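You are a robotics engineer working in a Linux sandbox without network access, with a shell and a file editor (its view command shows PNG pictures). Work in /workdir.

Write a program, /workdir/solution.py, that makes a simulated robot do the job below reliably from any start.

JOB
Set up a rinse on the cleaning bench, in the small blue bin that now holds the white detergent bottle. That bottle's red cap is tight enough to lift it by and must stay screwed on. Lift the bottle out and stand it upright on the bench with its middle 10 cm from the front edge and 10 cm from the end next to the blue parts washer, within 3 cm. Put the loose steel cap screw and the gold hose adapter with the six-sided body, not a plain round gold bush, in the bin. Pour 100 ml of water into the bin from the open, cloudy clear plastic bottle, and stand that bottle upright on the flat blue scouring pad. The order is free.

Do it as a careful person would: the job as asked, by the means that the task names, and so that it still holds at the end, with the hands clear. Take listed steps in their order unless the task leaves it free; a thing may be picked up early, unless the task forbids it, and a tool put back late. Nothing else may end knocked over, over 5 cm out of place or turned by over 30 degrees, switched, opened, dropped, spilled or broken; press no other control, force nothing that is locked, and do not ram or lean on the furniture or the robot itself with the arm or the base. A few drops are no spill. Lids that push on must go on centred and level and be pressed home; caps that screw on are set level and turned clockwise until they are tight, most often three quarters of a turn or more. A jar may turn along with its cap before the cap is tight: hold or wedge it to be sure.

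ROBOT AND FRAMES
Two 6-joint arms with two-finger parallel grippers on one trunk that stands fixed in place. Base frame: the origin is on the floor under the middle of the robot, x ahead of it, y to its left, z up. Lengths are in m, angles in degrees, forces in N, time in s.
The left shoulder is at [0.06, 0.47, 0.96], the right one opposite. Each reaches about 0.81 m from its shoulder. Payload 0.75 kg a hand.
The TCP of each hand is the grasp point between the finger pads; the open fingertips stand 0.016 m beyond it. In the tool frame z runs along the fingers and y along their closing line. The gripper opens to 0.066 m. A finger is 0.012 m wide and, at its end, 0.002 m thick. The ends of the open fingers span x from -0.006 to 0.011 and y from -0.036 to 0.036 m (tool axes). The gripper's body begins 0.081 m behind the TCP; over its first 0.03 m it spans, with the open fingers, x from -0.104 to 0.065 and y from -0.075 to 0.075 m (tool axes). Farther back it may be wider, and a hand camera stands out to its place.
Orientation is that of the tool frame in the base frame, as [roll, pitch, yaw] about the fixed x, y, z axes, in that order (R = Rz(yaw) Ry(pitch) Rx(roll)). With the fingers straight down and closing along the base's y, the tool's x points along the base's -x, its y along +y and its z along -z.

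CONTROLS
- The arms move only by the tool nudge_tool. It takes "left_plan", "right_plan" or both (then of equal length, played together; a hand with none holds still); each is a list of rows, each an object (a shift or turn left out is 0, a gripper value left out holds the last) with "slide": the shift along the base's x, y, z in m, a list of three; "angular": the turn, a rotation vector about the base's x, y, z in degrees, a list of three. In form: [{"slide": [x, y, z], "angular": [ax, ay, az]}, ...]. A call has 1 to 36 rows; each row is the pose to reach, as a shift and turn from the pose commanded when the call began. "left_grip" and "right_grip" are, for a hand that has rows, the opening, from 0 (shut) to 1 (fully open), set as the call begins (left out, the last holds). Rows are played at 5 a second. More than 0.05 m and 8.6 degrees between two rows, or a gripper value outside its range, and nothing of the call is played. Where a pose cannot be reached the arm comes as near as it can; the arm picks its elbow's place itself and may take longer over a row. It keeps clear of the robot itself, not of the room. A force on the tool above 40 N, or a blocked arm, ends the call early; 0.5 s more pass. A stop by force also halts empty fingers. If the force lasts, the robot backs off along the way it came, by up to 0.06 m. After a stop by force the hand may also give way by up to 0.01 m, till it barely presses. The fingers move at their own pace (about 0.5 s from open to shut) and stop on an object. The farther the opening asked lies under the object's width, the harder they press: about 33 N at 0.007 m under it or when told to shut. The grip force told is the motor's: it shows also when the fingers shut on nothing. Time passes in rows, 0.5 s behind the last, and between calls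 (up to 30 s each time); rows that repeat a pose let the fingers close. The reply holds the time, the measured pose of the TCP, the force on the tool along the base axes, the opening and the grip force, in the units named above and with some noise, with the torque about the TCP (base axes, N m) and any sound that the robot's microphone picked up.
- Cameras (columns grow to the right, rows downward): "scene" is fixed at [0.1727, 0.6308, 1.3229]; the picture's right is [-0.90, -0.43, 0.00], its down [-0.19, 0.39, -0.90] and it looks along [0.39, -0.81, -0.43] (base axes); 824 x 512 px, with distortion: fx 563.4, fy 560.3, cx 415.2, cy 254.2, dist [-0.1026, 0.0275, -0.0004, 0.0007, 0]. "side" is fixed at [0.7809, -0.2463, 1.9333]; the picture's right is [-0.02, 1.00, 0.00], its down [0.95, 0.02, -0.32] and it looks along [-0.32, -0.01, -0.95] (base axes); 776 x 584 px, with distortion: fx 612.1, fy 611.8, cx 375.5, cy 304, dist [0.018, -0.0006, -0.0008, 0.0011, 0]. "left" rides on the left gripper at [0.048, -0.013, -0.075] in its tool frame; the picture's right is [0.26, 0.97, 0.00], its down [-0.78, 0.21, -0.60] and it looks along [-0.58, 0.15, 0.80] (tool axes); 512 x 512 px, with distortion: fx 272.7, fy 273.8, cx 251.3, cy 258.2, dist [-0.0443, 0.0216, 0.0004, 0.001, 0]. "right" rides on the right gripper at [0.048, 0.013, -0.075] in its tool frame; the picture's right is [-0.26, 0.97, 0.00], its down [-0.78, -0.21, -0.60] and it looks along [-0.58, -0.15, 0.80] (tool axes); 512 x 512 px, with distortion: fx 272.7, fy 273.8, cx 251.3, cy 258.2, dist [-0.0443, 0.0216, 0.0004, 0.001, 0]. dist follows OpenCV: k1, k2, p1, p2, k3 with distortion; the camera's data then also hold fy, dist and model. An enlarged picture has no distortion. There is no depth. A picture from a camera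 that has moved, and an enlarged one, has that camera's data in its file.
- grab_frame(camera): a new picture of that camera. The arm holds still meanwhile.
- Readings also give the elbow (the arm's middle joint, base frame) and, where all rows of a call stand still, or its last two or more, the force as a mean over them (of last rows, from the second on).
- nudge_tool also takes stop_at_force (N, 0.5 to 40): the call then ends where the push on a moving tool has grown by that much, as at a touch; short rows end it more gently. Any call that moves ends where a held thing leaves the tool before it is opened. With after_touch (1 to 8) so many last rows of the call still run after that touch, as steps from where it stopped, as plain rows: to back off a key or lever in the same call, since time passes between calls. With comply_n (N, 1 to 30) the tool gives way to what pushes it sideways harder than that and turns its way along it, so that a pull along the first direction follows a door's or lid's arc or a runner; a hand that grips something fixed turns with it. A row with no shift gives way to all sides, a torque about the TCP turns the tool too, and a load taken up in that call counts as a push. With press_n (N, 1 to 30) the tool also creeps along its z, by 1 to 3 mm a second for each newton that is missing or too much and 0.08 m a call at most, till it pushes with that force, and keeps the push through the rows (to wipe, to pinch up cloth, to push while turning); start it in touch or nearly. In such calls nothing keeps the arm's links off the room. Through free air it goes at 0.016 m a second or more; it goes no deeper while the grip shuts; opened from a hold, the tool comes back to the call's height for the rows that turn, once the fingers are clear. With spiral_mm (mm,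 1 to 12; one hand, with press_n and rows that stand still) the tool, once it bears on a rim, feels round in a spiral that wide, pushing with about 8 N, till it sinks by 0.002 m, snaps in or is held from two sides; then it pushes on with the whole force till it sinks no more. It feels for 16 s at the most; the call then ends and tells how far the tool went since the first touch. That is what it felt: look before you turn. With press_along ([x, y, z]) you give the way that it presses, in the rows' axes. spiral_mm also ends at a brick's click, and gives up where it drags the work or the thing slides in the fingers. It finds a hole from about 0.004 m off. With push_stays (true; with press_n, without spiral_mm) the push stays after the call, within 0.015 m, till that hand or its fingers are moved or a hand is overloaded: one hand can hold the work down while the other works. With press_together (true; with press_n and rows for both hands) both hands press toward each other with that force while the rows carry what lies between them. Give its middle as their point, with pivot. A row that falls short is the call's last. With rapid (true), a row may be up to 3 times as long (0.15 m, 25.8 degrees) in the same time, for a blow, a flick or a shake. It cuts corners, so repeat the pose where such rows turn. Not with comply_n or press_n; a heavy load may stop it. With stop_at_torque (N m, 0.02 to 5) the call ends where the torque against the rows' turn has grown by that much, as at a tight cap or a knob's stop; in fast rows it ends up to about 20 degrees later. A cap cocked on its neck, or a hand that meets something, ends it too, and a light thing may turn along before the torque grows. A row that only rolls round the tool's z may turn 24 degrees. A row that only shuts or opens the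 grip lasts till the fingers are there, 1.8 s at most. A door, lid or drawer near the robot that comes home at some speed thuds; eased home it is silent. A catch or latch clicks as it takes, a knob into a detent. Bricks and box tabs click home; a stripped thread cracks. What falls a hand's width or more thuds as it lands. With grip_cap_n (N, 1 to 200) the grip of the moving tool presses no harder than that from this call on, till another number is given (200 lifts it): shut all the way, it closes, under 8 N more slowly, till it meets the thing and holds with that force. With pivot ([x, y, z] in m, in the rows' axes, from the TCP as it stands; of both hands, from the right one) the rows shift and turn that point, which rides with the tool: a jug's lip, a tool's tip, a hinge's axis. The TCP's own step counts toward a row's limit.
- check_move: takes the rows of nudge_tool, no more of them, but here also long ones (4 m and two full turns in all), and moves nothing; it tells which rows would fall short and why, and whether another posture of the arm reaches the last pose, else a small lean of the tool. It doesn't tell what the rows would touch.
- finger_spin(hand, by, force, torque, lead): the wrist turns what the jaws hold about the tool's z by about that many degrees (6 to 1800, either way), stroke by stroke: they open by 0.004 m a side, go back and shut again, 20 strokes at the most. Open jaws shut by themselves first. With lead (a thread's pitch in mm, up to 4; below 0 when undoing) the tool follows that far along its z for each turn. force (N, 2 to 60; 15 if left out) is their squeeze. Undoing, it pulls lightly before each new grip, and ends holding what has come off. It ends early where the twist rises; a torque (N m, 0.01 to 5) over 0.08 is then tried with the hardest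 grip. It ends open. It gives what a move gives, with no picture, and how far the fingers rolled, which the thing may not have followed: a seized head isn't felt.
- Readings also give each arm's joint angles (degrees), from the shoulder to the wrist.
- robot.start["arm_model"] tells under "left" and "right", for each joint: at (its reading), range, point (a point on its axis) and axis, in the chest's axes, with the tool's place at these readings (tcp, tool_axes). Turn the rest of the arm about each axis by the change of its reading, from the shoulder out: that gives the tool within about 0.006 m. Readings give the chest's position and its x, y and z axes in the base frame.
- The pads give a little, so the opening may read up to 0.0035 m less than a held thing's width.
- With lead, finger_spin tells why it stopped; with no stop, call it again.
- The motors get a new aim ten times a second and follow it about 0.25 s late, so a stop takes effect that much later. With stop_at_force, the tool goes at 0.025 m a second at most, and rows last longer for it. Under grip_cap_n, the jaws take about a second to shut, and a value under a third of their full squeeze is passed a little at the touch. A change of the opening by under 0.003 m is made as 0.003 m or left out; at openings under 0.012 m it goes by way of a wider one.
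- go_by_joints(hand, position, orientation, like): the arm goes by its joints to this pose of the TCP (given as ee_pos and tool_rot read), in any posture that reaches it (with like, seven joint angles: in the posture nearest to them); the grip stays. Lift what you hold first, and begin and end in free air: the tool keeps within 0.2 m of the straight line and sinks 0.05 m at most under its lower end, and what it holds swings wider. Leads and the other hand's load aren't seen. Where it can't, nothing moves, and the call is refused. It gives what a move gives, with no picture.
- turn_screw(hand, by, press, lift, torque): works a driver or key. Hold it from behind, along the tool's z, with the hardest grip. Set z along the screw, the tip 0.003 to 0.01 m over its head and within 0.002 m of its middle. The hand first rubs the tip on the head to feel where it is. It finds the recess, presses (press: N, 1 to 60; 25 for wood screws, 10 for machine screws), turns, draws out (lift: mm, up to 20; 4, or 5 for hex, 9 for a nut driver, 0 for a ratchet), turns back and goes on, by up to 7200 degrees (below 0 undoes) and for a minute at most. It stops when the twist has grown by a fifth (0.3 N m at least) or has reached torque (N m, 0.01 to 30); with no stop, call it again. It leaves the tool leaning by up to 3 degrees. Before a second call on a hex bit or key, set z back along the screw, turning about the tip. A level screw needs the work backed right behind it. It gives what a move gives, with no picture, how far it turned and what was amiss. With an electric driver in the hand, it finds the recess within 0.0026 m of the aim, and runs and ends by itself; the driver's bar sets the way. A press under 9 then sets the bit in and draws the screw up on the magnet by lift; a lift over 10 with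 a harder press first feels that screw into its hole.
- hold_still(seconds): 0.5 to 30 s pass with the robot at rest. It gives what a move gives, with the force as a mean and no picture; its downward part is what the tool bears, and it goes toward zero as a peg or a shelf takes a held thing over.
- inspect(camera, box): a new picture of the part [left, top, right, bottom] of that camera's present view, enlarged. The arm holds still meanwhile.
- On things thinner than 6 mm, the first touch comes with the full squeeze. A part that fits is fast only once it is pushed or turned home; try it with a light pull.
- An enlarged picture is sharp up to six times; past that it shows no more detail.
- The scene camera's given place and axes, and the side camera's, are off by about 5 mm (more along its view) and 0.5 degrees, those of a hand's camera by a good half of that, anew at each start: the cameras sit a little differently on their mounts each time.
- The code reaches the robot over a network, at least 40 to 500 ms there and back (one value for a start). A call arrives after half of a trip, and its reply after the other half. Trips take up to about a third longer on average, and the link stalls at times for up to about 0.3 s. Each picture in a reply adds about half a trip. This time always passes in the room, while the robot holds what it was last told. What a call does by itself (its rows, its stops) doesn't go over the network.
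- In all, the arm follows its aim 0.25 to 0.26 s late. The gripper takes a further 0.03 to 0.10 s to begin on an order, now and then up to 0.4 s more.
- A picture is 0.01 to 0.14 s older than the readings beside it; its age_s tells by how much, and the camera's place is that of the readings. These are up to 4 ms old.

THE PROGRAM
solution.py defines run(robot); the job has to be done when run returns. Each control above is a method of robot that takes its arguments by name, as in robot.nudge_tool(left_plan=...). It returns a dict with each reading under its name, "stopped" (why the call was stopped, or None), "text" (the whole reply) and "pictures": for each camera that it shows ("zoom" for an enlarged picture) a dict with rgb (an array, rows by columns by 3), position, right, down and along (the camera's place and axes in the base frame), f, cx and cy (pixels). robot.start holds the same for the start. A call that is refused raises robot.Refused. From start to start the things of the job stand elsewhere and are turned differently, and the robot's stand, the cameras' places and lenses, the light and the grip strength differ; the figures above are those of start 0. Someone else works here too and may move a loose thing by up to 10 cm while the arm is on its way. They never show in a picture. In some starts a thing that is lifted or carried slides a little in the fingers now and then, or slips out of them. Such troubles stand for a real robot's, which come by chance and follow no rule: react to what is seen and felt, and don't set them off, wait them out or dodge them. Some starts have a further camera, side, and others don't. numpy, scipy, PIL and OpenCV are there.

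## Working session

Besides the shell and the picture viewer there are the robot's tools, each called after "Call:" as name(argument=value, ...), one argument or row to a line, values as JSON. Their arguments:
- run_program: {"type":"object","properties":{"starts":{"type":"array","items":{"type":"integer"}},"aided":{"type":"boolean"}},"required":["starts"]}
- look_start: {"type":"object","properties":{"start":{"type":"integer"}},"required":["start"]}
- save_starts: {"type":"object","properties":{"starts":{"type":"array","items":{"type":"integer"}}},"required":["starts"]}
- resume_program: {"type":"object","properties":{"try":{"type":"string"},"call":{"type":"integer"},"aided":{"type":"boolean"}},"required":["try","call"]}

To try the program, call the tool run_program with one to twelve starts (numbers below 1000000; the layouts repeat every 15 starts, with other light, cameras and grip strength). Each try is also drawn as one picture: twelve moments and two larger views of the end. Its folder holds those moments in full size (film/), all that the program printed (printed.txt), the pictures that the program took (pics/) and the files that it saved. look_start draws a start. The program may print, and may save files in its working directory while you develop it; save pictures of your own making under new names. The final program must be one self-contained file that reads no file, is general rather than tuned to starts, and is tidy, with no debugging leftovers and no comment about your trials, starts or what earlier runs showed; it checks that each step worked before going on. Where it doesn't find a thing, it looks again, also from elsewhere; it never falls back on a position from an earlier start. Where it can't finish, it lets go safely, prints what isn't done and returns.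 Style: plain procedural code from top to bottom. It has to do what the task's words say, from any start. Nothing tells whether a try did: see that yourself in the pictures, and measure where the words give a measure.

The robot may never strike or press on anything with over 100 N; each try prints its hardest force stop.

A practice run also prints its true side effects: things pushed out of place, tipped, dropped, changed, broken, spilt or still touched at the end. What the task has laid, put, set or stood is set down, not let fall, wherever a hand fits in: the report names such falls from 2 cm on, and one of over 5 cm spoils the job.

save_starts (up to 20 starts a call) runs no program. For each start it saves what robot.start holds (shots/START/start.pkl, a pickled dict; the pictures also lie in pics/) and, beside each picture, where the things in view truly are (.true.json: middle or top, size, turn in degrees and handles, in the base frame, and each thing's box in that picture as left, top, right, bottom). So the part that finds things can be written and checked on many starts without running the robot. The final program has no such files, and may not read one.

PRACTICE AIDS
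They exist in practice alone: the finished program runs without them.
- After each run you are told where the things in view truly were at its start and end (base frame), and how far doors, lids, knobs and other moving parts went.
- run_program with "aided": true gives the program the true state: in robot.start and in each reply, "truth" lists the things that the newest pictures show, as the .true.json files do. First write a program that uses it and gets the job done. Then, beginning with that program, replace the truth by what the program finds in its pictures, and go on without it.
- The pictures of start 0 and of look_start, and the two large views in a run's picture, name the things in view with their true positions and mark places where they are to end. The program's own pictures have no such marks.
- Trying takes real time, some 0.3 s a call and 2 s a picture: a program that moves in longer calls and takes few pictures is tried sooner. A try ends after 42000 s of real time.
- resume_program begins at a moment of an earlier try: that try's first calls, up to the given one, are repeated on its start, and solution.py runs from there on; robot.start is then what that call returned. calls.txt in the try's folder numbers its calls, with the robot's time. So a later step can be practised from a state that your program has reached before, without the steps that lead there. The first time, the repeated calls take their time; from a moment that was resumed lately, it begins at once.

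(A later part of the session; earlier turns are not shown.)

```bash
cd /workdir; cat src/10_head.py src/50_move.py src/55_look.py src/70_steps.py
```

```text
import itertools

import cv2
import numpy as np
from scipy.spatial.transform import Rotation

UP = np.array([0.0, 0.0, 1.0])
BENCH, SLAB, BIN_FLOOR, PAD_TOP = 0.82, 0.03, 0.003, 0.009
OPEN, FULL_FORCE = 0.066, 200
FAR = 20.0


# ------------------------------------------------------------------ moving

def require(condition, trouble):
    if not condition:
        raise RuntimeError(trouble)


def place(job, kind):
    """A thing as the map has it."""
    require(kind in job["map"]["things"], f"the {kind} is not to be found")
    return job["map"]["things"][kind]


def reading(job, hand):
    return np.array(job["readings"][hand + "_ee_pos"]), Rotation.from_euler("xyz", job["readings"][hand + "_tool_rot"], degrees=True).as_matrix()


def arm_twists(job, hand, angles=None):
    return joint_twists(job["robot"].start["arm_model"][hand], job["readings"][hand + "_joint angles"] if angles is None else angles)


def tool(job, hand):
    """Where the tool truly is: its reading, corrected by the joint errors in the map."""
    return twisted(*reading(job, hand), arm_twists(job, hand), job["map"]["errors"][SLOTS[hand + " arm"]])


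def as_read(job, hand, pose):
    """What the tool reads when it is truly at the pose."""
    angles = postures(hand, pose[0][None], pose[1][None])[2][0] * np.resize([1 if hand == "right" else -1, 1], 7)
    return twisted(*pose, arm_twists(job, hand, angles), -job["map"]["errors"][SLOTS[hand + " arm"]])


def polar(hand, azimuth, reach, height, pitch):
    return np.r_[(SHOULDER[hand] + reach * level(azimuth))[:2], height], aim(azimuth, pitch)


def shifted(pose, shift):
    return pose[0] + shift, pose[1]


def note_reply(job, reply):
    """Keep the readings, and carry the held things along in the map."""
    job["readings"] = reply
    for hand, load in job["held"].items():
        point, axes = tool(job, hand)
        world = suppose(job["map"], load["kind"], point + axes @ load["foot"], axes @ load["axes"],
                        [0.004, 0.004, 2, 2], -axes @ load["foot"])
        job["map"] = hitched(world, load["kind"], arm_twists(job, hand), SLOTS[hand + " arm"])


def holds(job, hand):
    return job["readings"][hand + "_width"] > GRIPS[job["held"][hand]["kind"]]["widths"][0]


def sag(job, hand):
    """How far a loaded hand hangs below its command."""
    return max(job["command"][hand][0][2] - reading(job, hand)[0][2], 0.01) if hand in job["held"] else 0.0


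def send(job, hand, waypoints, pace):
    """Lead the hand's command through the waypoints. Returns whether nothing stopped it.

    A stretched arm goes slowly, since its friction would pass for a push.
    """
    points, axes = trace(hand, [job["command"][hand]] + waypoints, 0.003 * pace, 0.6 * pace)
    speed = np.minimum(np.maximum((0.59 - stretch(hand, points, axes)) / 0.12, 0.13 / pace), 1)
    row = np.ceil(np.cumsum(0.1 / speed[1:]))
    ends = 1 + np.flatnonzero(np.diff(row, append=np.inf))
    points, axes = points[ends], axes[ends]
    for first in range(0, len(points), 36):
        (start, start_axes), lead = job["command"][hand], sag(job, hand)
        poses = list(zip(points[first:first + 36], axes[first:first + 36]))
        rows = [dict(slide=(point - start).tolist(), angular=Rotation.from_matrix(turned @ start_axes.T).as_rotvec(degrees=True).tolist())
                for point, turned in poses]
        note_reply(job, job["robot"].nudge_tool(**{hand + "_plan": rows}))
        stopped = job["readings"]["stopped"] or np.linalg.norm(reading(job, hand)[0] - poses[-1][0]) > 0.085
        job["command"][hand] = shifted(reading(job, hand), lead * UP) if stopped else poses[-1]
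        if hand in job["held"] and (stopped or job["readings"][hand + "_finger_force"] < 3):
            note_reply(job, job["robot"].hold_still(seconds=1))
        require(hand not in job["held"] or holds(job, hand), f"the {hand} hand has lost its load")
        if stopped:
            return False
    return True


def move(job, hand, poses, pace=1.0):
    """Move through true poses; a loaded arm is led as much higher as it sags now."""
    return send(job, hand, [shifted(as_read(job, hand, pose), sag(job, hand) * UP) for pose in poses], pace)


def nudge(job, hand, poses, pace=0.5):
    """Move by the differences to true poses, so that the arm keeps the lead that its friction needs."""
    (point, axes), (command, command_axes) = tool(job, hand), job["command"][hand]
    return send(job, hand, [(command + pose[0] - point, pose[1] @ axes.T @ command_axes) for pose in poses], pace)


def settle(job, hand, pose, slack):
    """Nudge until the tool is within the slack (m) of the pose, and half of it in height. Returns whether it got there."""
    for tries in range(12):
        point, axes = tool(job, hand)
        miss = (pose[0] - point) / [slack, slack, slack / 2]
        askew = Rotation.from_matrix(axes @ pose[1].T).magnitude() > 0.035
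        if np.abs(miss).max() < 1 + 0.06 * tries and not askew:
            return True
        if not nudge(job, hand, [(np.where(np.abs(miss) > 0.4, pose[0], point), pose[1] if askew or not tries else axes)]):
            break
    return False


def touch_down(job, hand, pose):
    """Sink the hand to a pose at which it may touch the ground; what it falls short by is taken off its command again."""
    for gap in (0.018, 0.0):
        nudge(job, hand, [backed(pose, gap)], 0.2)
    short = tool(job, hand)[0][2] - pose[0][2]
    if short > 0.001:
        send(job, hand, [shifted(job["command"][hand], short * UP)], 0.5)


def travel(job, hand, goal, pace=1.0):
    """Go to a pose round the obstacles. A stop lets the arm sag: it then rises again and tries once more, slowly."""
    for pace in (pace, 0.25):
        start = tool(job, hand)
        poses, room = route(job, hand, start, goal)
        require(room > min(margins(job, hand, start[0][None], start[1][None])[0], 0) - 0.004, f"the {hand} hand finds no free way")
        if move(job, hand, poses, pace):
            return
        nudge(job, hand, [shifted(tool(job, hand), (sag(job, hand) + 0.01) * UP)], 0.2)
    raise RuntimeError(f"the {hand} arm was stopped on its way")


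def set_fingers(job, hand, opening, force=FULL_FORCE):
    """Open or shut the fingers where they are; they press no harder than the force (N)."""
    rows = [dict(slide=[0, 0, 0], angular=[0, 0, 0])] * 3
    note_reply(job, job["robot"].nudge_tool(**{hand + "_plan": rows, hand + "_grip": min(opening / OPEN, 1.0)}, grip_cap_n=force))
    if job["readings"]["stopped"]:
        job["command"][hand] = reading(job, hand)
    job["opening"][hand] = job["readings"][hand + "_width"]


def rest(job, hand):
    """Bring an empty hand out of the way, open."""
    require(hand not in job["held"], f"the {hand} hand is not free")
    pose = polar(hand, *REST[hand])
    if np.linalg.norm(tool(job, hand)[0] - pose[0]) > 0.05:
        travel(job, hand, pose)
    if job["opening"][hand] < OPEN - 0.003:
        set_fingers(job, hand, OPEN)


# ------------------------------------------------------------------ looking

# Poses of the hands: azimuth and reach from the shoulder, height and pitch.
REST = {"left": (-75, 0.27, 1.17, 70), "right": (25, 0.27, 1.17, 70)}
SURVEY = {"right": [(45, 0.36, 1.17, 65), (55, 0.45, 1.12, 70), (45, 0.45, 1.11, 80), (45, 0.3, 1.13, 64)],
          "left": [(-45, 0.32, 1.17, 60), (-48, 0.28, 1.12, 85), (-45, 0.42, 1.12, 55)]}
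SIDESTEPS = [(0, 0, 0, 0), (-9, 0.05, 0, -4), (8, -0.03, 0, 0)]


def photograph(job, camera, box=None):
    reply = job["robot"].grab_frame(camera=camera) if box is None else job["robot"].inspect(camera=camera, box=box)
    picture = reply["pictures"][camera if box is None else "zoom"]
    if camera == "scene":
        return fixed_view(picture)
    view = hand_view(picture, camera, reading(job, camera), arm_twists(job, camera),
                     job["readings"][camera + "_joint angles"], job["opening"][camera])
    now, (middles, radii) = corrected(job["map"], view), present_balls(job, OTHER[camera])
    for middle, radius in zip(middles[:ARM_BALLS], radii):
        if faces(now, middle):
            paint(now, view["free"], middle + radius * grid([-1.6] * 3, [1.6] * 3, 2), 0.0, 0.01)
    return view


def look(job, camera, view=None):
    """Take a picture, unless one is given, and bring the map up to date. Returns the things that it confirms."""
    view = job["view"] = view or photograph(job, camera)
    job["map"], confirmed, missed = track(job["map"], view, [load["kind"] for load in job["held"].values()])
    for kind in [kind for kind in missed if kind in ("detergent", "bin", "adapter", "pad") and camera != "scene"]:
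        spot = place(job, kind)["foot"][:2]
        trial, score = search(forget(job["map"], kind), [view], kind, spot - 0.13, spot + 0.13, BENCH)
        if score > 0.3 and score > 0.55 * trial["things"][kind]["seen"]:
            job["map"] = trial
            confirmed.append(kind)
    load = job["held"].get(camera)
    if load and load["kind"] in confirmed:
        (point, axes), thing = tool(job, camera), place(job, load["kind"])
        load.update(foot=(thing["foot"] - point) @ axes, axes=axes.T @ thing["axes"])
    return confirmed


def lose(job, kind):
    """Take a thing off the map, so that it has to be found again."""
    job["map"] = forget(job["map"], kind)


def tour(job, hand):
    """Pictures of the bench from a hand's camera at several places, which differ from one survey to the next."""
    views = []
    for spot in np.add(SURVEY[hand], SIDESTEPS[job["surveys"] % len(SIDESTEPS)]):
        require(move(job, hand, [polar(hand, *spot)]), f"the {hand} arm was stopped on its way")
        views.append(photograph(job, hand))
    move(job, hand, [polar(hand, *REST[hand])])
    return views


def survey(job):
    """Find the things that are missing in the map, with both hands' cameras."""
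    start, views = job["robot"].start, []
    for hand in ("right", "left"):
        views += tour(job, hand)
        if not job["surveys"]:
            first = reading(dict(readings=start), hand)
            view = hand_view(start["pictures"][hand], hand, first, arm_twists(job, hand), start[hand + "_joint angles"], OPEN)
            job["map"] = fit_mount(job["map"], view, first, [seen["rgb"] for seen in views[-3:]] + [view["rgb"]])
    job["surveys"] += 1
    job["map"] = build_map(job["map"], views, job["stowed"])
    look(job, "scene")


def review(job):
    """Look the bench over again, and forget the things that are no longer where the map has them."""
    confirmed = [kind for hand in SHOULDER for view in tour(job, hand) for kind in look(job, hand, view)]
    for kind in set(job["map"]["things"]) - {"bench", *confirmed}:
        lose(job, kind)


def locate(job, kinds):
    """Survey the bench till these things, and those that the arms could knock over, are in the map."""
    wanted = {"bench", *BOTTLES, *kinds} - job["not found"]
    for _ in SIDESTEPS:
        if wanted - set(job["map"]["things"]):
            for hand in SHOULDER:
                rest(job, hand)
            survey(job)
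    job["not found"] |= wanted - set(job["map"]["things"])
    for kind in ["bench", *kinds]:
        place(job, kind)


def outlooks(job, hand, target, kind):
    """Poses from which a hand's camera looks down aslant on a spot of a thing, the best first."""
    ways = np.array(list(itertools.product(bearing(hand, target) + np.arange(-60, 61, 10), (20, 26, 32), (0.3, 0.34, 0.38, 0.42))))
    axes = np.array([aim(yaw, slope + 20) for yaw, slope, _ in ways])
    eyes = np.array([target - aim(yaw, slope)[:, 2] * far for yaw, slope, far in ways])
    points = eyes - axes @ [0.048, 0, -0.075]
    sight = gaps(target + np.linspace(0.25, 0.9, 25)[:, None] * (eyes - target)[:, None], obstacles(job, hand, [kind])).min(1)
    room = np.minimum(margins(job, hand, points, axes), sight - 0.02)
    merit = np.minimum(room, 0.035) - 0.0001 * np.abs(ways[:, 0] - bearing(hand, target)) - 0.0006 * np.abs(ways[:, 1] - 25)
    return [(points[index], axes[index]) for index in np.argsort(-merit) if room[index] > 0.005]


# ------------------------------------------------------------------ the detergent bottle

def detergent_goal(job):
    return on_bench(job, [0.1, -0.1, 0.0])


def detergent_stands(job):
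    return "bench" in job["map"]["things"] and stands_at(job, "detergent", detergent_goal)


def require_free_bin(job):
    gap = np.linalg.norm(place(job, "detergent")["foot"] - place(job, "bin")["foot"])
    require(gap > 0.07, "the detergent bottle is still in the bin")


def stand_detergent(job):
    locate(job, ["detergent"])
    if detergent_stands(job):
        return
    thing, goal = place(job, "detergent"), detergent_goal(job)
    hand = max(SHOULDER, key=lambda hand: min(best_grasp(job, hand, thing, goal)[1], 0.015 + 0.001 * (hand == "right")))
    take(job, hand, "detergent", best_grasp(job, hand, thing, goal))
    set_down(job, hand, detergent_goal)


# ------------------------------------------------------------------ the screw and the adapter

def best_drop(job, hand):
    """The tool pose that best brings a small part down to the bin's floor, beside what lies there, and its room."""
    tub, load, paths, costs = place(job, "bin"), job["held"][hand], [], []
    body = np.vstack([placed(load, points) for points, _ in SHAPES[load["kind"]]["solids"]])
    tips = np.vstack([finger(side, job["opening"][hand] + 0.014, 0.01) for side in (1, -1)])
    ways = itertools.product((-0.035, -0.02, 0.0, 0.02, 0.035), (-30, -15, 0, 15, 30), (90, 80, 70, 60, 50), range(0, 360, 30), (0.003, 0.011))
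    for along, yaw, pitch, roll, clear in [way for way in ways if abs(way[1]) <= 1.5 * (90 - way[2])]:
        spot, axes = placed(tub, np.array([along, 0, BIN_FLOOR])), aim(bearing(hand, tub["foot"]) + yaw, pitch, roll)
        turned = body @ axes.T
        lowest = min(turned[:, 2].min(), (tips @ axes.T)[:, 2].min())
        fall = turned[:, 2].mean() - lowest + clear - np.ptp(body @ load["ground"][:, 2]) / 2
        end = (spot + np.r_[-turned[:, :2].mean(0), clear - lowest], axes)
        paths.append([backed(end, 0.1), end])
        crowding = sum(max(0.055 - np.linalg.norm(placed(tub, earlier) - spot), 0) for earlier in job["stowed"].values())
        costs.append(0.002 * tilt(axes @ load["ground"]) + (fall / 0.02) ** 2 + 40 * crowding)
    best, room = roomiest(rate_paths(job, hand, paths, opening=job["opening"][hand] + 0.014)[0], costs)
    return paths[best][1], room


def foreign_area(job, spot):
    """The area (mm2) round a spot of the bin's floor that is not blue in the last picture."""
    tub, view = place(job, "bin"), corrected(job["map"], job["view"])
    floor = placed(tub, grid([-0.064, -0.042, 0.01], [0.064, 0.042, 0.01], 0.001))
    pixels = project(view, floor)[None]
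    blueness, free = sample(blurred(view, 1.0), pixels)[0] @ BLUE, sample(view["free"], pixels)[0] > 0
    near = np.linalg.norm((floor - spot)[:, :2], axis=1) < 0.035
    return int(np.sum(free & near & (blueness < 0.6 * np.median(blueness[free])))) if free.any() else 0


def stow(job, kind):
    """Put a small part in the bin."""
    hand = "right"
    locate(job, [kind, "bin"])
    require_free_bin(job)
    fetch(job, hand, kind, lambda thing: best_grasp(job, hand, thing))
    for _ in range(2):
        pose, room = best_drop(job, hand)
        require(room > -0.004, "there is no room in the bin")
        pose = shifted(pose, -place(job, "bin")["foot"])
        travel(job, hand, backed(shifted(pose, place(job, "bin")["foot"]), 0.1), 0.8)
        if "bin" not in look(job, hand):
            lose(job, "bin")
    require(settle(job, hand, backed(shifted(pose, place(job, "bin")["foot"]), 0.045), 0.005), "the hand does not get over the bin")
    look(job, hand)
    pose = shifted(pose, place(job, "bin")["foot"])
    touch_down(job, hand, pose)
    require(tool(job, hand)[0][2] < pose[0][2] + 0.02, "the hand does not get into the bin")
    spot = place(job, kind)["foot"]
    release(job, hand, BENCH + BIN_FLOOR)
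    lose(job, kind)
    look(job, hand)
    require(foreign_area(job, spot) > 120, f"the {kind} is not to be seen in the bin")
    job["stowed"][kind] = (spot - place(job, "bin")["foot"]) @ place(job, "bin")["axes"]
```

```bash
cd /workdir; cat dev/t_slide.py dev/log.sh dev/seg.sh dev/v.py dev/wraps.py dev/hook.py dev/build.sh; ls runs | tail -30; nproc
```

```text
# where the water bottle's neck sits in the fingers: height of the fingers' middle line on the bottle (mm), depth, and swing
exec(open('/workdir/dev/common.py').read())
for run in sys.argv[1:]:
    D,start,V,get=loadcalls(run); out=[]; cap=None; caps={}
    for n,(name,kw,rep) in enumerate(D['calls'],1):
        if 'grip_cap_n' in kw: cap=kw['grip_cap_n']
        caps[n]=cap
    for n,cam,things,conf,missed in D['marks']:
        if n not in V or V[n][0]=='scene' or 'water bottle' not in conf or D['calls'][n-1][0]!='grab_frame': continue
        h,pic,r,_=V[n]; p,R=rtool(r,h); A=np.c_[pic['right'],pic['down'],pic['along']]
        Rt=cam['axes']@A.T@R; pt=cam['position']+cam['axes']@A.T@(p-np.array(pic['position']))
        t=things['water bottle']; loc=(pt+Rt@[0.003,0,0.007]-t['foot'])@t['axes']
        if np.hypot(*loc[:2])>0.02 or abs(loc[2]-0.135)>0.03: continue
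        w=r[h+'_width']; z=Rt[:,2]@t['axes']; fwd=unit(z[:2])
        out.append('%d%s%s:h%.0f d%.0f p%.0f%s'%(n,h[0],'o' if w>0.06 else 'L' if (caps[n] or 200)<100 else 'F',1000*loc[2],1000*loc[:2]@fwd,np.degrees(np.arcsin(-z[2])),'T' if tilt(t['axes'])>20 else ''))
    print(run[4:],' '.join(out),flush=True)
#!/bin/bash
# log.sh run : the main events of a try
cd /workdir; for d in runs/$1*; do echo "== $d"; grep -E "TROUBLE|TRUE MOVE|LOST|gauge|pour_once|best_pour|shared_spot|foreign|stopped in|heard|Error|settle False" $d/dev.txt | sed -e 's/ \[[0-9.]*s\]$//' -e 's/(the readings.*measured one//' | cut -c1-${W:-190}; done
#!/bin/bash
# seg.sh run from to
awk -v a=$2 -v b=$3 '$1+0>=a && $1+0<=b' /workdir/runs/$1*/dev.txt | grep -v " true " | sed -e 's/stops so far.*//' -e 's/ \[[0-9.]*s\]$//' -e 's/(the readings.*//' -e 's/  */ /g' | cut -c1-${W:-190}
# v.py run call [call...] : overlays of the tracked map on the pictures of these calls
exec(open('/workdir/dev/common.py').read())
a=sys.argv[1:]; raw='raw' in a; a=[x for x in a if x!='raw']; H=440; cols=3
for x in list(a):
    if x.startswith('H'): H=int(x[1:]); a.remove(x)
    elif x.startswith('C'): cols=int(x[1:]); a.remove(x)
D=pickle.load(open(glob.glob(f'/workdir/runs/{a[0]}*')[0]+'/calls.pkl','rb')); ims=[]
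for n in map(int,a[1:]):
    name,kw,r=D['calls'][n-1]; pic=dict(list(r['pictures'].values())[0]); pic['rgb']=cv2.imdecode(pic['rgb'][1],1)
    v=view_of(pic); im=pic['rgb'].copy(); M=[m for m in D['marks'] if m[0]==n]
    if M and not raw:
        _,c,things,conf,miss=M[-1]; v=dict(v,**c); v.pop('free',None); im=cv2.resize(im,None,fx=1.5,fy=1.5)
        for k,t in things.items():
            if (t['foot']+0.1*UP-v['position'])@v['axes'][:,2]>0: draw(v,[t],im,(0,255,0) if k in conf else (255,0,0) if k in miss else (255,0,255),1.5)
    if pic['down'][2]>0: im=np.ascontiguousarray(im[::-1,::-1])
    cv2.putText(im,f'{n} {kw["camera"]}',(5,25),0,0.8,(255,255,0),2); ims.append(im)
sheet(ims,cols,H)

DEV_WRAPS = dict(
    best_grasp=lambda r, job, h, t, *a, **k: '%s %s at %s room %.3f z %s x %s' % (h, t['kind'], t['foot'].round(2), r[1], r[0][:, 2].round(2), r[0][:, 0].round(2)) if t is job['map']['things'].get(t['kind']) else '',
    best_drop=lambda r, job, h: '%s room %.3f z %s x %s' % (r[0][0].round(3), r[1], r[0][1][:, 2].round(2), r[0][1][:, 0].round(2)),
    best_pour=lambda r, job: str(r), shared_spot=lambda r, *a: str(r.round(3)), foreign_area=lambda r, *a: 'area %d' % r,
    water_line=lambda r, *a: 'height %.1f clear %.2f' % (1000 * r[0], r[1]), gauge=lambda r, job: '%.1f ml' % r,
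    pour_once=lambda r, job, way, v, a, b: 'from %.1f want %.1f bias %.2f -> tilt %.2f for %.1f s' % (v, a, b, *r),
    lose=lambda r, job, k: 'LOST ' + k, attempt=lambda r, job, s: 'STEP ENDS ' + str(r))
_require = require
def require(condition, trouble):
    if not condition: dbg('TROUBLE', trouble); print('trouble:', trouble)
    _require(condition, trouble)

_attempt, _let_go = attempt, let_go
def _traced(f):
    def g(*a):
        try: return f(*a)
        except RuntimeError as e: dbg('RAISED', e); raise
        except Exception: dbg('Error', traceback.format_exc()); print(traceback.format_exc()[-500:]); raise
    return g
def attempt(job, action): return _attempt(job, _traced(action))
let_go = _traced(_let_go)


# ---- development hook (not part of the final program)
import pickle, time, os, traceback
np.set_printoptions(precision=4, suppress=True, linewidth=200)
DEV = dict(calls=[], job=None, marks=[])
_LOG = open('dev.txt', 'w'); _T0 = time.time()
def dbg(*a): print(len(DEV['calls']), *a, file=_LOG, flush=True)
def _rv(R): return Rotation.from_matrix(R).as_rotvec(degrees=True)
def _pack(x):
    if isinstance(x, dict): return {k: (('png', cv2.imencode('.png', v)[1]) if k == 'rgb' else _pack(v)) for k, v in x.items()}
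    return x
def _unpack(x):
    if isinstance(x, dict): return {k: (cv2.imdecode(v[1], 1) if k == 'rgb' else _unpack(v)) for k, v in x.items()}
    return x
_NAMES = {'detergent bottle': 'detergent', 'catch bottle': 'water bottle', 'parts bin': 'bin', 'scouring pad': 'pad', 'hose adapter': 'adapter', 'kit screw': 'screw'}
class Proxy:
    def __init__(s, robot, replay=None, upto=0):
        s.r, s.rep, s.upto = robot, replay, upto; s.start = _unpack(replay['start']) if replay else robot.start
        s.Refused = robot.Refused if robot else KeyError
    def __getattr__(s, name):
        def call(**kw):
            n = len(DEV['calls'])
            if n < s.upto:
                c = s.rep['calls'][n]
                if c[0] != name: raise SystemExit(f'replay differs at {n}: {c[0]} vs {name}')
                r = _unpack(c[2])
            elif s.r is None: raise SystemExit('end of replay')
            else: r = getattr(s.r, name)(**kw)
            DEV['calls'].append((name, kw, _pack(r)))
            for t in r.get('truth') or []:
                if t['name'] in _NAMES and 'centre' in t:
                    k = _NAMES[t['name']]; c = np.array(t['centre']); old = DEV.setdefault('true', {}).get(k); DEV['true'][k] = c
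                    held = DEV['job'] and k in [l['kind'] for l in DEV['job']['held'].values()]
                    if old is not None and np.linalg.norm(c - old) > 0.003 and not held and not DEV.setdefault('was', {}).get(k): dbg('TRUE MOVE', k, old, '->', c)
                    DEV.setdefault('was', {})[k] = held
                    if held:
                        h = [h for h, l in DEV['job']['held'].items() if l['kind'] == k][0]; p, R = tool(DEV['job'], h); th = DEV['job']['map']['things'][k]
                        dbg('true', k, 'in hand', ((c - p) @ R * 1000).round(0), 'foot z %.0f' % (1000 * t['foot_top_z'][0] - 820), 'map %.0f' % (1000 * th['foot'][2] - 820))
            if name not in ('grab_frame', 'inspect'):
                h = kw.get('hand') or ('left' if 'left_plan' in kw else 'right')
                extra = [l for l in r['text'].split('\n') if l.strip() and not l.startswith(('left', 'right', 'chest', 'clock'))]
                dbg(' ', h[0], name[:5], len(kw.get(h + '_plan', [])), {k: v for k, v in kw.items() if k.startswith('stop') or 'grip' in k} or '', 't%.0f' % r['clock'], 'W%.0f' % (time.time() - _T0), np.round(r[h + '_ee_pos'], 4), 'q', np.round(r[h + '_joint angles']).astype(int)[[0, 1, 3, 4, 5, 6]], 'F', np.round(r[h + '_ft_force']), 'w', r[h + '_width'], r[h + '_finger_force'], r['stopped'] or '', ' '.join(extra)[:260])
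            return r
        return call
def _wrap(name, fmt):
    f = globals()[name]
    def g(*a, **k):
        t = time.process_time(); r = f(*a, **k); m = fmt(r, *a, **k)
        if m: dbg(name, m, '[%.1fs]' % (time.process_time() - t))
        return r
    globals()[name] = g
def _things(w, kinds=None): return ' '.join('%s(%.0f,%.0f,%.0f|%.0f|t%.0f)' % (k[:3], *(t['foot'] * 1000 - [0, 0, 820]), heading(t['axes']), np.degrees(np.arccos(np.clip(t['axes'][2, 2], -1, 1)))) for k, t in w['things'].items() if kinds is None or k in kinds)
def _track(r, world, view, *a):
    c = corrected(r[0], view); DEV['marks'].append((len(DEV['calls']), {k: c[k] for k in ('position', 'axes')}, r[0]['things'], r[1], r[2]))
    return '%s %s sup %s strain %.0f%s' % (view['camera'], _things(r[0], r[1]), [int(r[0]['things'][k]['support']) for k in r[1]], sum(r[0]['things'][k]['support'] for k in r[1]) * 2 - 2 * r[0]['merit'], ' MISSED ' + str(r[2]) if r[2] else '')
_wrap('track', _track)
_wrap('search', lambda r, w, v, k, *a: '%s views %d score %.2f %s' % (k, len(v), r[1], _things(r[0], [k])))
_wrap('route', lambda r, job, h, s, g, *a: '%s room %.3f via %s' % (h, r[1], [p.round(2).tolist() for p, _ in r[0]]))
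_wrap('settle', lambda r, job, h, p, *a: '%s err %s %s' % (r, ((tool(job, h)[0] - p[0]) * 1000).round(1), _rv(tool(job, h)[1] @ p[1].T).round(1)))
_wrap('fit_mount', lambda r, w, v, *a: '%s %s' % (v['camera'], (r['errors'][SLOTS[v['camera'] + ' camera']] * 1000).round(1)))
for _n, _f in globals().get('DEV_WRAPS', {}).items(): _wrap(_n, _f)
_note = note_reply
def note_reply(job, reply):
    DEV['job'] = job; _note(job, reply)
    for l in job['held'].values(): DEV.setdefault('was', {})[l['kind']] = True
_run = run
def run(robot, replay=None, upto=0):
    if robot is not None and os.path.exists('/workdir/dev/resume.txt'):
        a = open('/workdir/dev/resume.txt').read().split(); replay = pickle.load(open(f'/workdir/runs/{a[0]}/calls.pkl', 'rb')); upto = int(a[1])
    p = Proxy(robot, replay, upto)
    try: _run(p)
    except Exception:
        dbg(traceback.format_exc()); print(traceback.format_exc()[-900:])
    finally:
        if robot is not None: pickle.dump(dict(start=_pack(p.start), calls=DEV['calls'], marks=DEV['marks']), open('calls.pkl', 'wb'))
#!/bin/bash
# build.sh [extra files]: development build with the logging hook
cd /workdir; cat src/[0-9]*.py "$@" dev/hook.py > solution.py; python -m py_compile solution.py && wc -l solution.py; rm -rf __pycache__
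018_start0
019_start0
019_start3
020_start1
020_start3
020_start4
020_start7
021_start0
021_start12
022_start100
022_start101
022_start102
022_start103
023_start100
024_start100
025_start0
026_start103
027_start103
028_start104
028_start105
028_start106
028_start107
028_start108
028_start109
028_start110
028_start111
028_start112
028_start113
028_start114
028_start115
2
```

```bash
cd /workdir; cat src/20_shapes.py; timeout 500 python dev/t_slide.py 028_start110 028_start112 028_start113 028_start115 028_start107 028_start104
```

```text
# ------------------------------------------------------------------ shapes

def turn(vector):
    return Rotation.from_rotvec(vector).as_matrix()


def yawed(degrees):
    return turn(UP * np.radians(degrees))


def heading(axes):
    return np.degrees(np.arctan2(axes[1, 0], axes[0, 0]))


def unit(vector):
    return vector / (np.linalg.norm(vector, axis=-1, keepdims=True) + 1e-12)


def ring(radius, z, sides=32):
    a = np.arange(sides) * 2 * np.pi / sides
    return np.c_[radius * np.cos(a), radius * np.sin(a), np.full(sides, z)]


def lathe(*profile, sides=32):
    return np.vstack([ring(radius, z, sides) for radius, z in profile])


def lying(points, height):
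    return points[:, [2, 0, 1]] + UP * height


def oblong(length, width, corner, *heights):
    a = (np.arange(24) + 0.5) * np.pi / 12
    x = np.sign(np.cos(a)) * (length / 2 - corner) + corner * np.cos(a)
    y = np.sign(np.sin(a)) * (width / 2 - corner) + corner * np.sin(a)
    return np.vstack([np.c_[x, y, np.full(24, z)] for z in heights])


def finger(side, opening, back):
    """One finger in the tool frame, from its tip to so far behind the tip."""
    return np.array([[x, side * (opening / 2 + y), 0.0163 - depth] for depth in (0.0, back)
                     for x in (-0.0013 - 0.36 * depth, 0.0088 + 0.245 * depth) for y in (-0.0005, 0.001 + 0.3 * depth)])


# A tint weighs the colour channels so that the inside of an outline exceeds the outside.
RED, BLUE, GOLD = (1.0, -0.5, -0.5), (-1.0, 0.0, 1.0), (1.0, 0.0, -1.0)
BLACK, PALE, BRIGHT = (-0.3, -0.3, -0.3), (0.4, 0.1, 0.0), (1.5, 1.5, 1.5)

# Each thing, from the middle of its foot: convex solids with their tints, further visible
# rings, the turn in degrees after which it looks the same (0 for round things), and the radius
# that it covers on the bench at the least.
SHAPES = {
    "detergent": dict(
        solids=[(lathe((0.0205, 0.1905), (0.0205, 0.204), (0.0188, 0.206)), RED),
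                (lathe((0.0168, 0.174), (0.0168, 0.1905)), None),
                (lathe((0.032, 0.0), (0.036, 0.005), (0.036, 0.136), (0.0168, 0.174)), None)],
        rings=[], period=0, radius=0.036),
    "water bottle": dict(
        solids=[(lathe((0.035, 0.0), (0.0386, 0.002), (0.04, 0.0062), (0.04, 0.1085), (0.0277, 0.131)), None),
                (lathe((0.0277, 0.131), (0.0277, 0.142)), None)],
        rings=[ring(0.0272, 0.142), ring(0.0277, 0.131)], period=0, radius=0.04),
    "bin": dict(
        solids=[(np.vstack([oblong(0.17, 0.125, 0.013, 0.046, 0.0575), oblong(0.1665, 0.1215, 0.013, 0.06)]), BLUE),
                (np.vstack([oblong(0.152, 0.107, 0.012, 0.046), oblong(0.133, 0.088, 0.012, 0.0)]), BLUE)],
        rings=[], period=180, radius=0.05),
    "pad": dict(solids=[(oblong(0.15, 0.1, 0.006, 0.001, 0.008), BLUE)], rings=[], period=180, radius=0.045),
    "adapter": dict(
        solids=[(lathe((0.0155, 0.0), (0.0155, 0.0103), sides=6), GOLD),
                (lathe((0.0098, 0.0103), (0.0098, 0.0295), (0.0062, 0.0375), sides=16), GOLD)],
        rings=[], period=60, radius=0.013),
    "screw": dict(
        solids=[(lying(lathe((0.0085, -0.0228), (0.0085, -0.0112), sides=16), 0.009), BRIGHT),
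                (lying(lathe((0.0054, -0.0112), (0.0051, 0.0216), sides=16), 0.008), BRIGHT)],
        rings=[], period=360, radius=0.008),
    "bench": dict(solids=[], rings=[], period=0),
    "fingers": dict(solids=[(finger(side, OPEN, 0.03), BLACK) for side in (1, -1)], rings=[], period=0),
}
BOTTLES = ("detergent", "water bottle")
TOGETHER = [{"bin", "detergent"}, {"pad", "water bottle"}]
start110 124ro:h139 d2 p22
start112 122ro:h137 d2 p22 127rL:h139 d5 p25 159ro:h136 d2 p22 164rL:h138 d4 p24 166rL:h142 d5 p23 168rL:h140 d8 p23 176rF:h140 d5 p25T 187rF:h141 d5 p26T 198rF:h141 d4 p26T 209rF:h141 d4 p26T 221rL:h147 d5 p27 222rL:h147 d4 p27 224rL:h148 d4 p27 226rL:h149 d6 p29 266lo:h139 d4 p30 271lL:h138 d5 p31 273lL:h138 d5 p31 274lL:h138 d4 p31 276lL:h139 d2 p31 278lL:h139 d2 p31 280lL:h138 d3 p32
start113 146ro:h136 d1 p22 151rL:h140 d3 p21 153rL:h143 d3 p22 155rL:h143 d3 p22 164rF:h152 d-5 p26T
start115 120ro:h135 d2 p22 125rL:h136 d2 p24 127rL:h142 d3 p25 129rL:h141 d3 p25 137rF:h141 d2 p26T 148rF:h140 d2 p26T 159rF:h140 d2 p26T 170rF:h140 d2 p26T
start107 124ro:h133 d2 p22 158ro:h135 d3 p22 163rL:h135 d5 p24 165rL:h135 d4 p24 167rL:h135 d5 p24 176rF:h135 d3 p25T 187rF:h135 d4 p25T 198rF:h139 d4 p26T 210rL:h138 d5 p25 211rL:h139 d5 p25 213rL:h140 d6 p26 215rL:h138 d5 p25 217rL:h139 d5 p25 236lo:h134 d0 p30 241lL:h133 d2 p34 243lL:h133 d1 p34 244lL:h133 d1 p34 246lL:h136 d1 p33 248lL:h132 d1 p35 250lL:h132 d7 p35 252lL:h132 d4 p35
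start104 121ro:h129 d3 p22 126rL:h131 d3 p25 128rL:h131 d3 p25 130rL:h133 d-0 p23 139rF:h131 d2 p26T 150rF:h132 d2 p26T 161rF:h131 d2 p27T 173rL:h131 d3 p26 174rL:h131 d4 p26 176rL:h132 d3 p26 178rL:h133 d4 p26 180rL:h132 d2 p26 199lo:h137 d0 p29 204lL:h136 d1 p32 206lL:h137 d1 p32 207lL:h136 d1 p32 209lL:h137 d1 p32 211lL:h137 d-2 p32 213lL:h137 d-2 p32 215lL:h137 d-2 p32
```

```bash
cd /workdir; for s in 110 113 115 112 107; do W=170 dev/log.sh 028_start$s | head -40; done
```

```text
== runs/028_start110
85 lose LOST screw
86 foreign_area area 627
114 lose LOST adapter
115 foreign_area area 1508
128   r nudge 3  t291 W1551 [0.4379 0.009  1.0253] q [ 59  21  91 -78  24 -98] F [-1. -4. -2.] w 0.0258 0.1 stopped in row 3 (right hand): the held thing left the tool; t
129 TROUBLE the right hand has lost its load
133 lose LOST water bottle
189 lose LOST water bottle
189 TROUBLE the water bottle is not to be found
210 lose LOST water bottle
210 TROUBLE the water bottle is not to be found
262 TROUBLE the water bottle is not to be found
262 TROUBLE the water bottle is not to be found
262 TROUBLE the water bottle is not to be found
315 lose LOST water bottle
315 TROUBLE the water bottle is not to be found
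370 lose LOST water bottle
370 TROUBLE the water bottle is not to be found
425 lose LOST water bottle
425 TROUBLE the water bottle is not to be found
463 lose LOST water bottle
463 TROUBLE the water bottle is not to be found
515 TROUBLE the water bottle is not to be found
515 TROUBLE the water bottle is not to be found
553 lose LOST water bottle
553 TROUBLE the water bottle is not to be found
608 lose LOST water bottle
608 TROUBLE the water bottle is not to be found
648 lose LOST water bottle
648 TROUBLE the water bottle is not to be found
700 TROUBLE the water bottle is not to be found
700 TROUBLE the water bottle is not to be found
700 TROUBLE the water bottle is not to be found
== runs/028_start113
41 settle False err [ 0.  -1.4  3.2] [ 0.6 -0.6 -0.4]
41 TROUBLE the fingers do not get to the detergent
106 lose LOST screw
107 foreign_area area 690
135 lose LOST adapter
136 foreign_area area 1240
151 best_pour (0.0, 0.12, 6)
153 best_pour (0.0, 0.12, 6)
161 gauge 181.9 ml
167 pour_once from 181.9 want 40.0 bias 0.00 -> tilt 84.41 for 5.8 s
168   r nudge 35  t363 W1842 [ 0.5274 -0.058   1.0359] q [ 48  23  81 -48  29 -65] F [-1. -1.  0.] w 0.0 23.1 stopped in row 10 (right hand): the held thing left the tool
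169   r hold_ 0  t364 W2124 [ 0.5274 -0.058   1.0359] q [ 48  23  81 -48  29 -65] F [-1. -2.  0.] w 0.0 23.5  heard: thud, thud
169 TROUBLE the right hand has lost its load
170   l nudge 9  t367 W2314 [0.1213 0.2112 1.1735] q [ 72 -26  95   6  93  -4] F [  0.   0. -10.] w 0.066 0.1  heard: thud, thud
174 lose LOST water bottle
225 TROUBLE the water bottle is not to be found
225 TROUBLE the water bottle is not to be found
225 TROUBLE the water bottle is not to be found
225 TROUBLE the water bottle is not to be found
225 TROUBLE the water bottle is not to be found
292 TROUBLE the water bottle is not to be found
292 TROUBLE the water bottle is not to be found
292 TROUBLE the water bottle is not to be found
292 TROUBLE the water bottle is not to be found
292 TROUBLE the water bottle is not to be found
292 TROUBLE the water bottle is not to be found
359 TROUBLE the water bottle is not to be found
359 TROUBLE the water bottle is not to be found
359 TROUBLE the water bottle is not to be found
359 TROUBLE the water bottle is not to be found
359 TROUBLE the water bottle is not to be found
359 TROUBLE the water bottle is not to be found
== runs/028_start115
80 lose LOST screw
81 foreign_area area 711
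109 lose LOST adapter
110 foreign_area area 1104
125 best_pour (0.0, 0.13, 0)
127 best_pour (0.0, 0.13, 0)
134 gauge 175.1 ml
140 pour_once from 175.1 want 40.0 bias 0.00 -> tilt 84.40 for 7.6 s
145 gauge 134.7 ml
151 pour_once from 134.7 want 40.0 bias -0.11 -> tilt 88.27 for 6.8 s
156 gauge 96.2 ml
162 pour_once from 96.2 want 14.7 bias -0.40 -> tilt 88.65 for 9.8 s
167 gauge 83.0 ml
173 pour_once from 83.0 want 9.9 bias -0.57 -> tilt 89.51 for 9.1 s
178 gauge 78.9 ml
180 shared_spot [0.349 0.098 0.82 ]
181   r nudge 21  t457 W8258 [0.4246 0.0317 1.044 ] q [  66   29   72  -62   49 -110] F [-3. -8. -3.] w 0.0331 0.2 stopped in row 13 (right hand): the held thing left the
182   r hold_ 0  t458 W8326 [0.4243 0.032  1.0438] q [  66   29   72  -62   49 -110] F [1. 4. 1.] w 0.0086 0.0  heard: thud, thud
182 TROUBLE the right hand has lost its load
183   r nudge 3 {'right_grip': 1.0, 'grip_cap_n': 200} t460 W8374 [0.4243 0.0321 1.0439] q [  66   29   72  -62   49 -110] F [-2. -6. -2.] w 0.0659 0.1  heard: thud
186 lose LOST water bottle
237 TROUBLE the water bottle is not to be found
237 TROUBLE the water bottle is not to be found
304 TROUBLE the water bottle is not to be found
304 TROUBLE the water bottle is not to be found
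304 TROUBLE the water bottle is not to be found
371 TROUBLE the water bottle is not to be found
371 TROUBLE the water bottle is not to be found
371 TROUBLE the water bottle is not to be found
== runs/028_start112
81 lose LOST screw
82 foreign_area area 688
108 lose LOST adapter
109 foreign_area area 1137
127 best_pour (0.0, 0.12, 0)
128   r nudge 24  t268 W1245 [0.4227 0.0346 1.0726] q [  65   23   77  -63   39 -112] F [2. 0. 1.] w 0.031 0.0 stopped in row 7 (right hand): the held thing left the tool
129 TROUBLE the right hand has lost its load
133 lose LOST water bottle
164 best_pour (0.0, 0.12, 0)
166 best_pour (0.0, 0.12, 0)
173 gauge 187.4 ml
179 pour_once from 187.4 want 40.0 bias 0.00 -> tilt 84.20 for 5.3 s
184 gauge 160.1 ml
190 pour_once from 160.1 want 40.0 bias -1.19 -> tilt 87.65 for 5.4 s
195 gauge 104.3 ml
201 pour_once from 104.3 want 11.9 bias -0.11 -> tilt 88.18 for 4.5 s
206 gauge 94.8 ml
212 pour_once from 94.8 want 9.5 bias -0.51 -> tilt 89.32 for 3.8 s
217 gauge 83.9 ml
219 shared_spot [0.347 0.047 0.82 ]
238 lose LOST water bottle
238 TROUBLE the water bottle is not to be found
== runs/028_start107
83 lose LOST screw
84 foreign_area area 614
113 lose LOST adapter
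114 foreign_area area 1301
128 TROUBLE the right hand has lost its load
132 lose LOST water bottle
163 best_pour (0.0, 0.12, 12)
165 best_pour (0.0, 0.12, 12)
173 gauge 178.7 ml
179 pour_once from 178.7 want 40.0 bias 0.00 -> tilt 84.85 for 5.6 s
184 gauge 119.3 ml
190 pour_once from 119.3 want 28.4 bias 1.15 -> tilt 86.73 for 8.8 s
195 gauge 94.4 ml
201 pour_once from 94.4 want 17.6 bias 0.71 -> tilt 88.82 for 5.9 s
206 gauge 78.9 ml
208 shared_spot [0.347 0.095 0.82 ]
```

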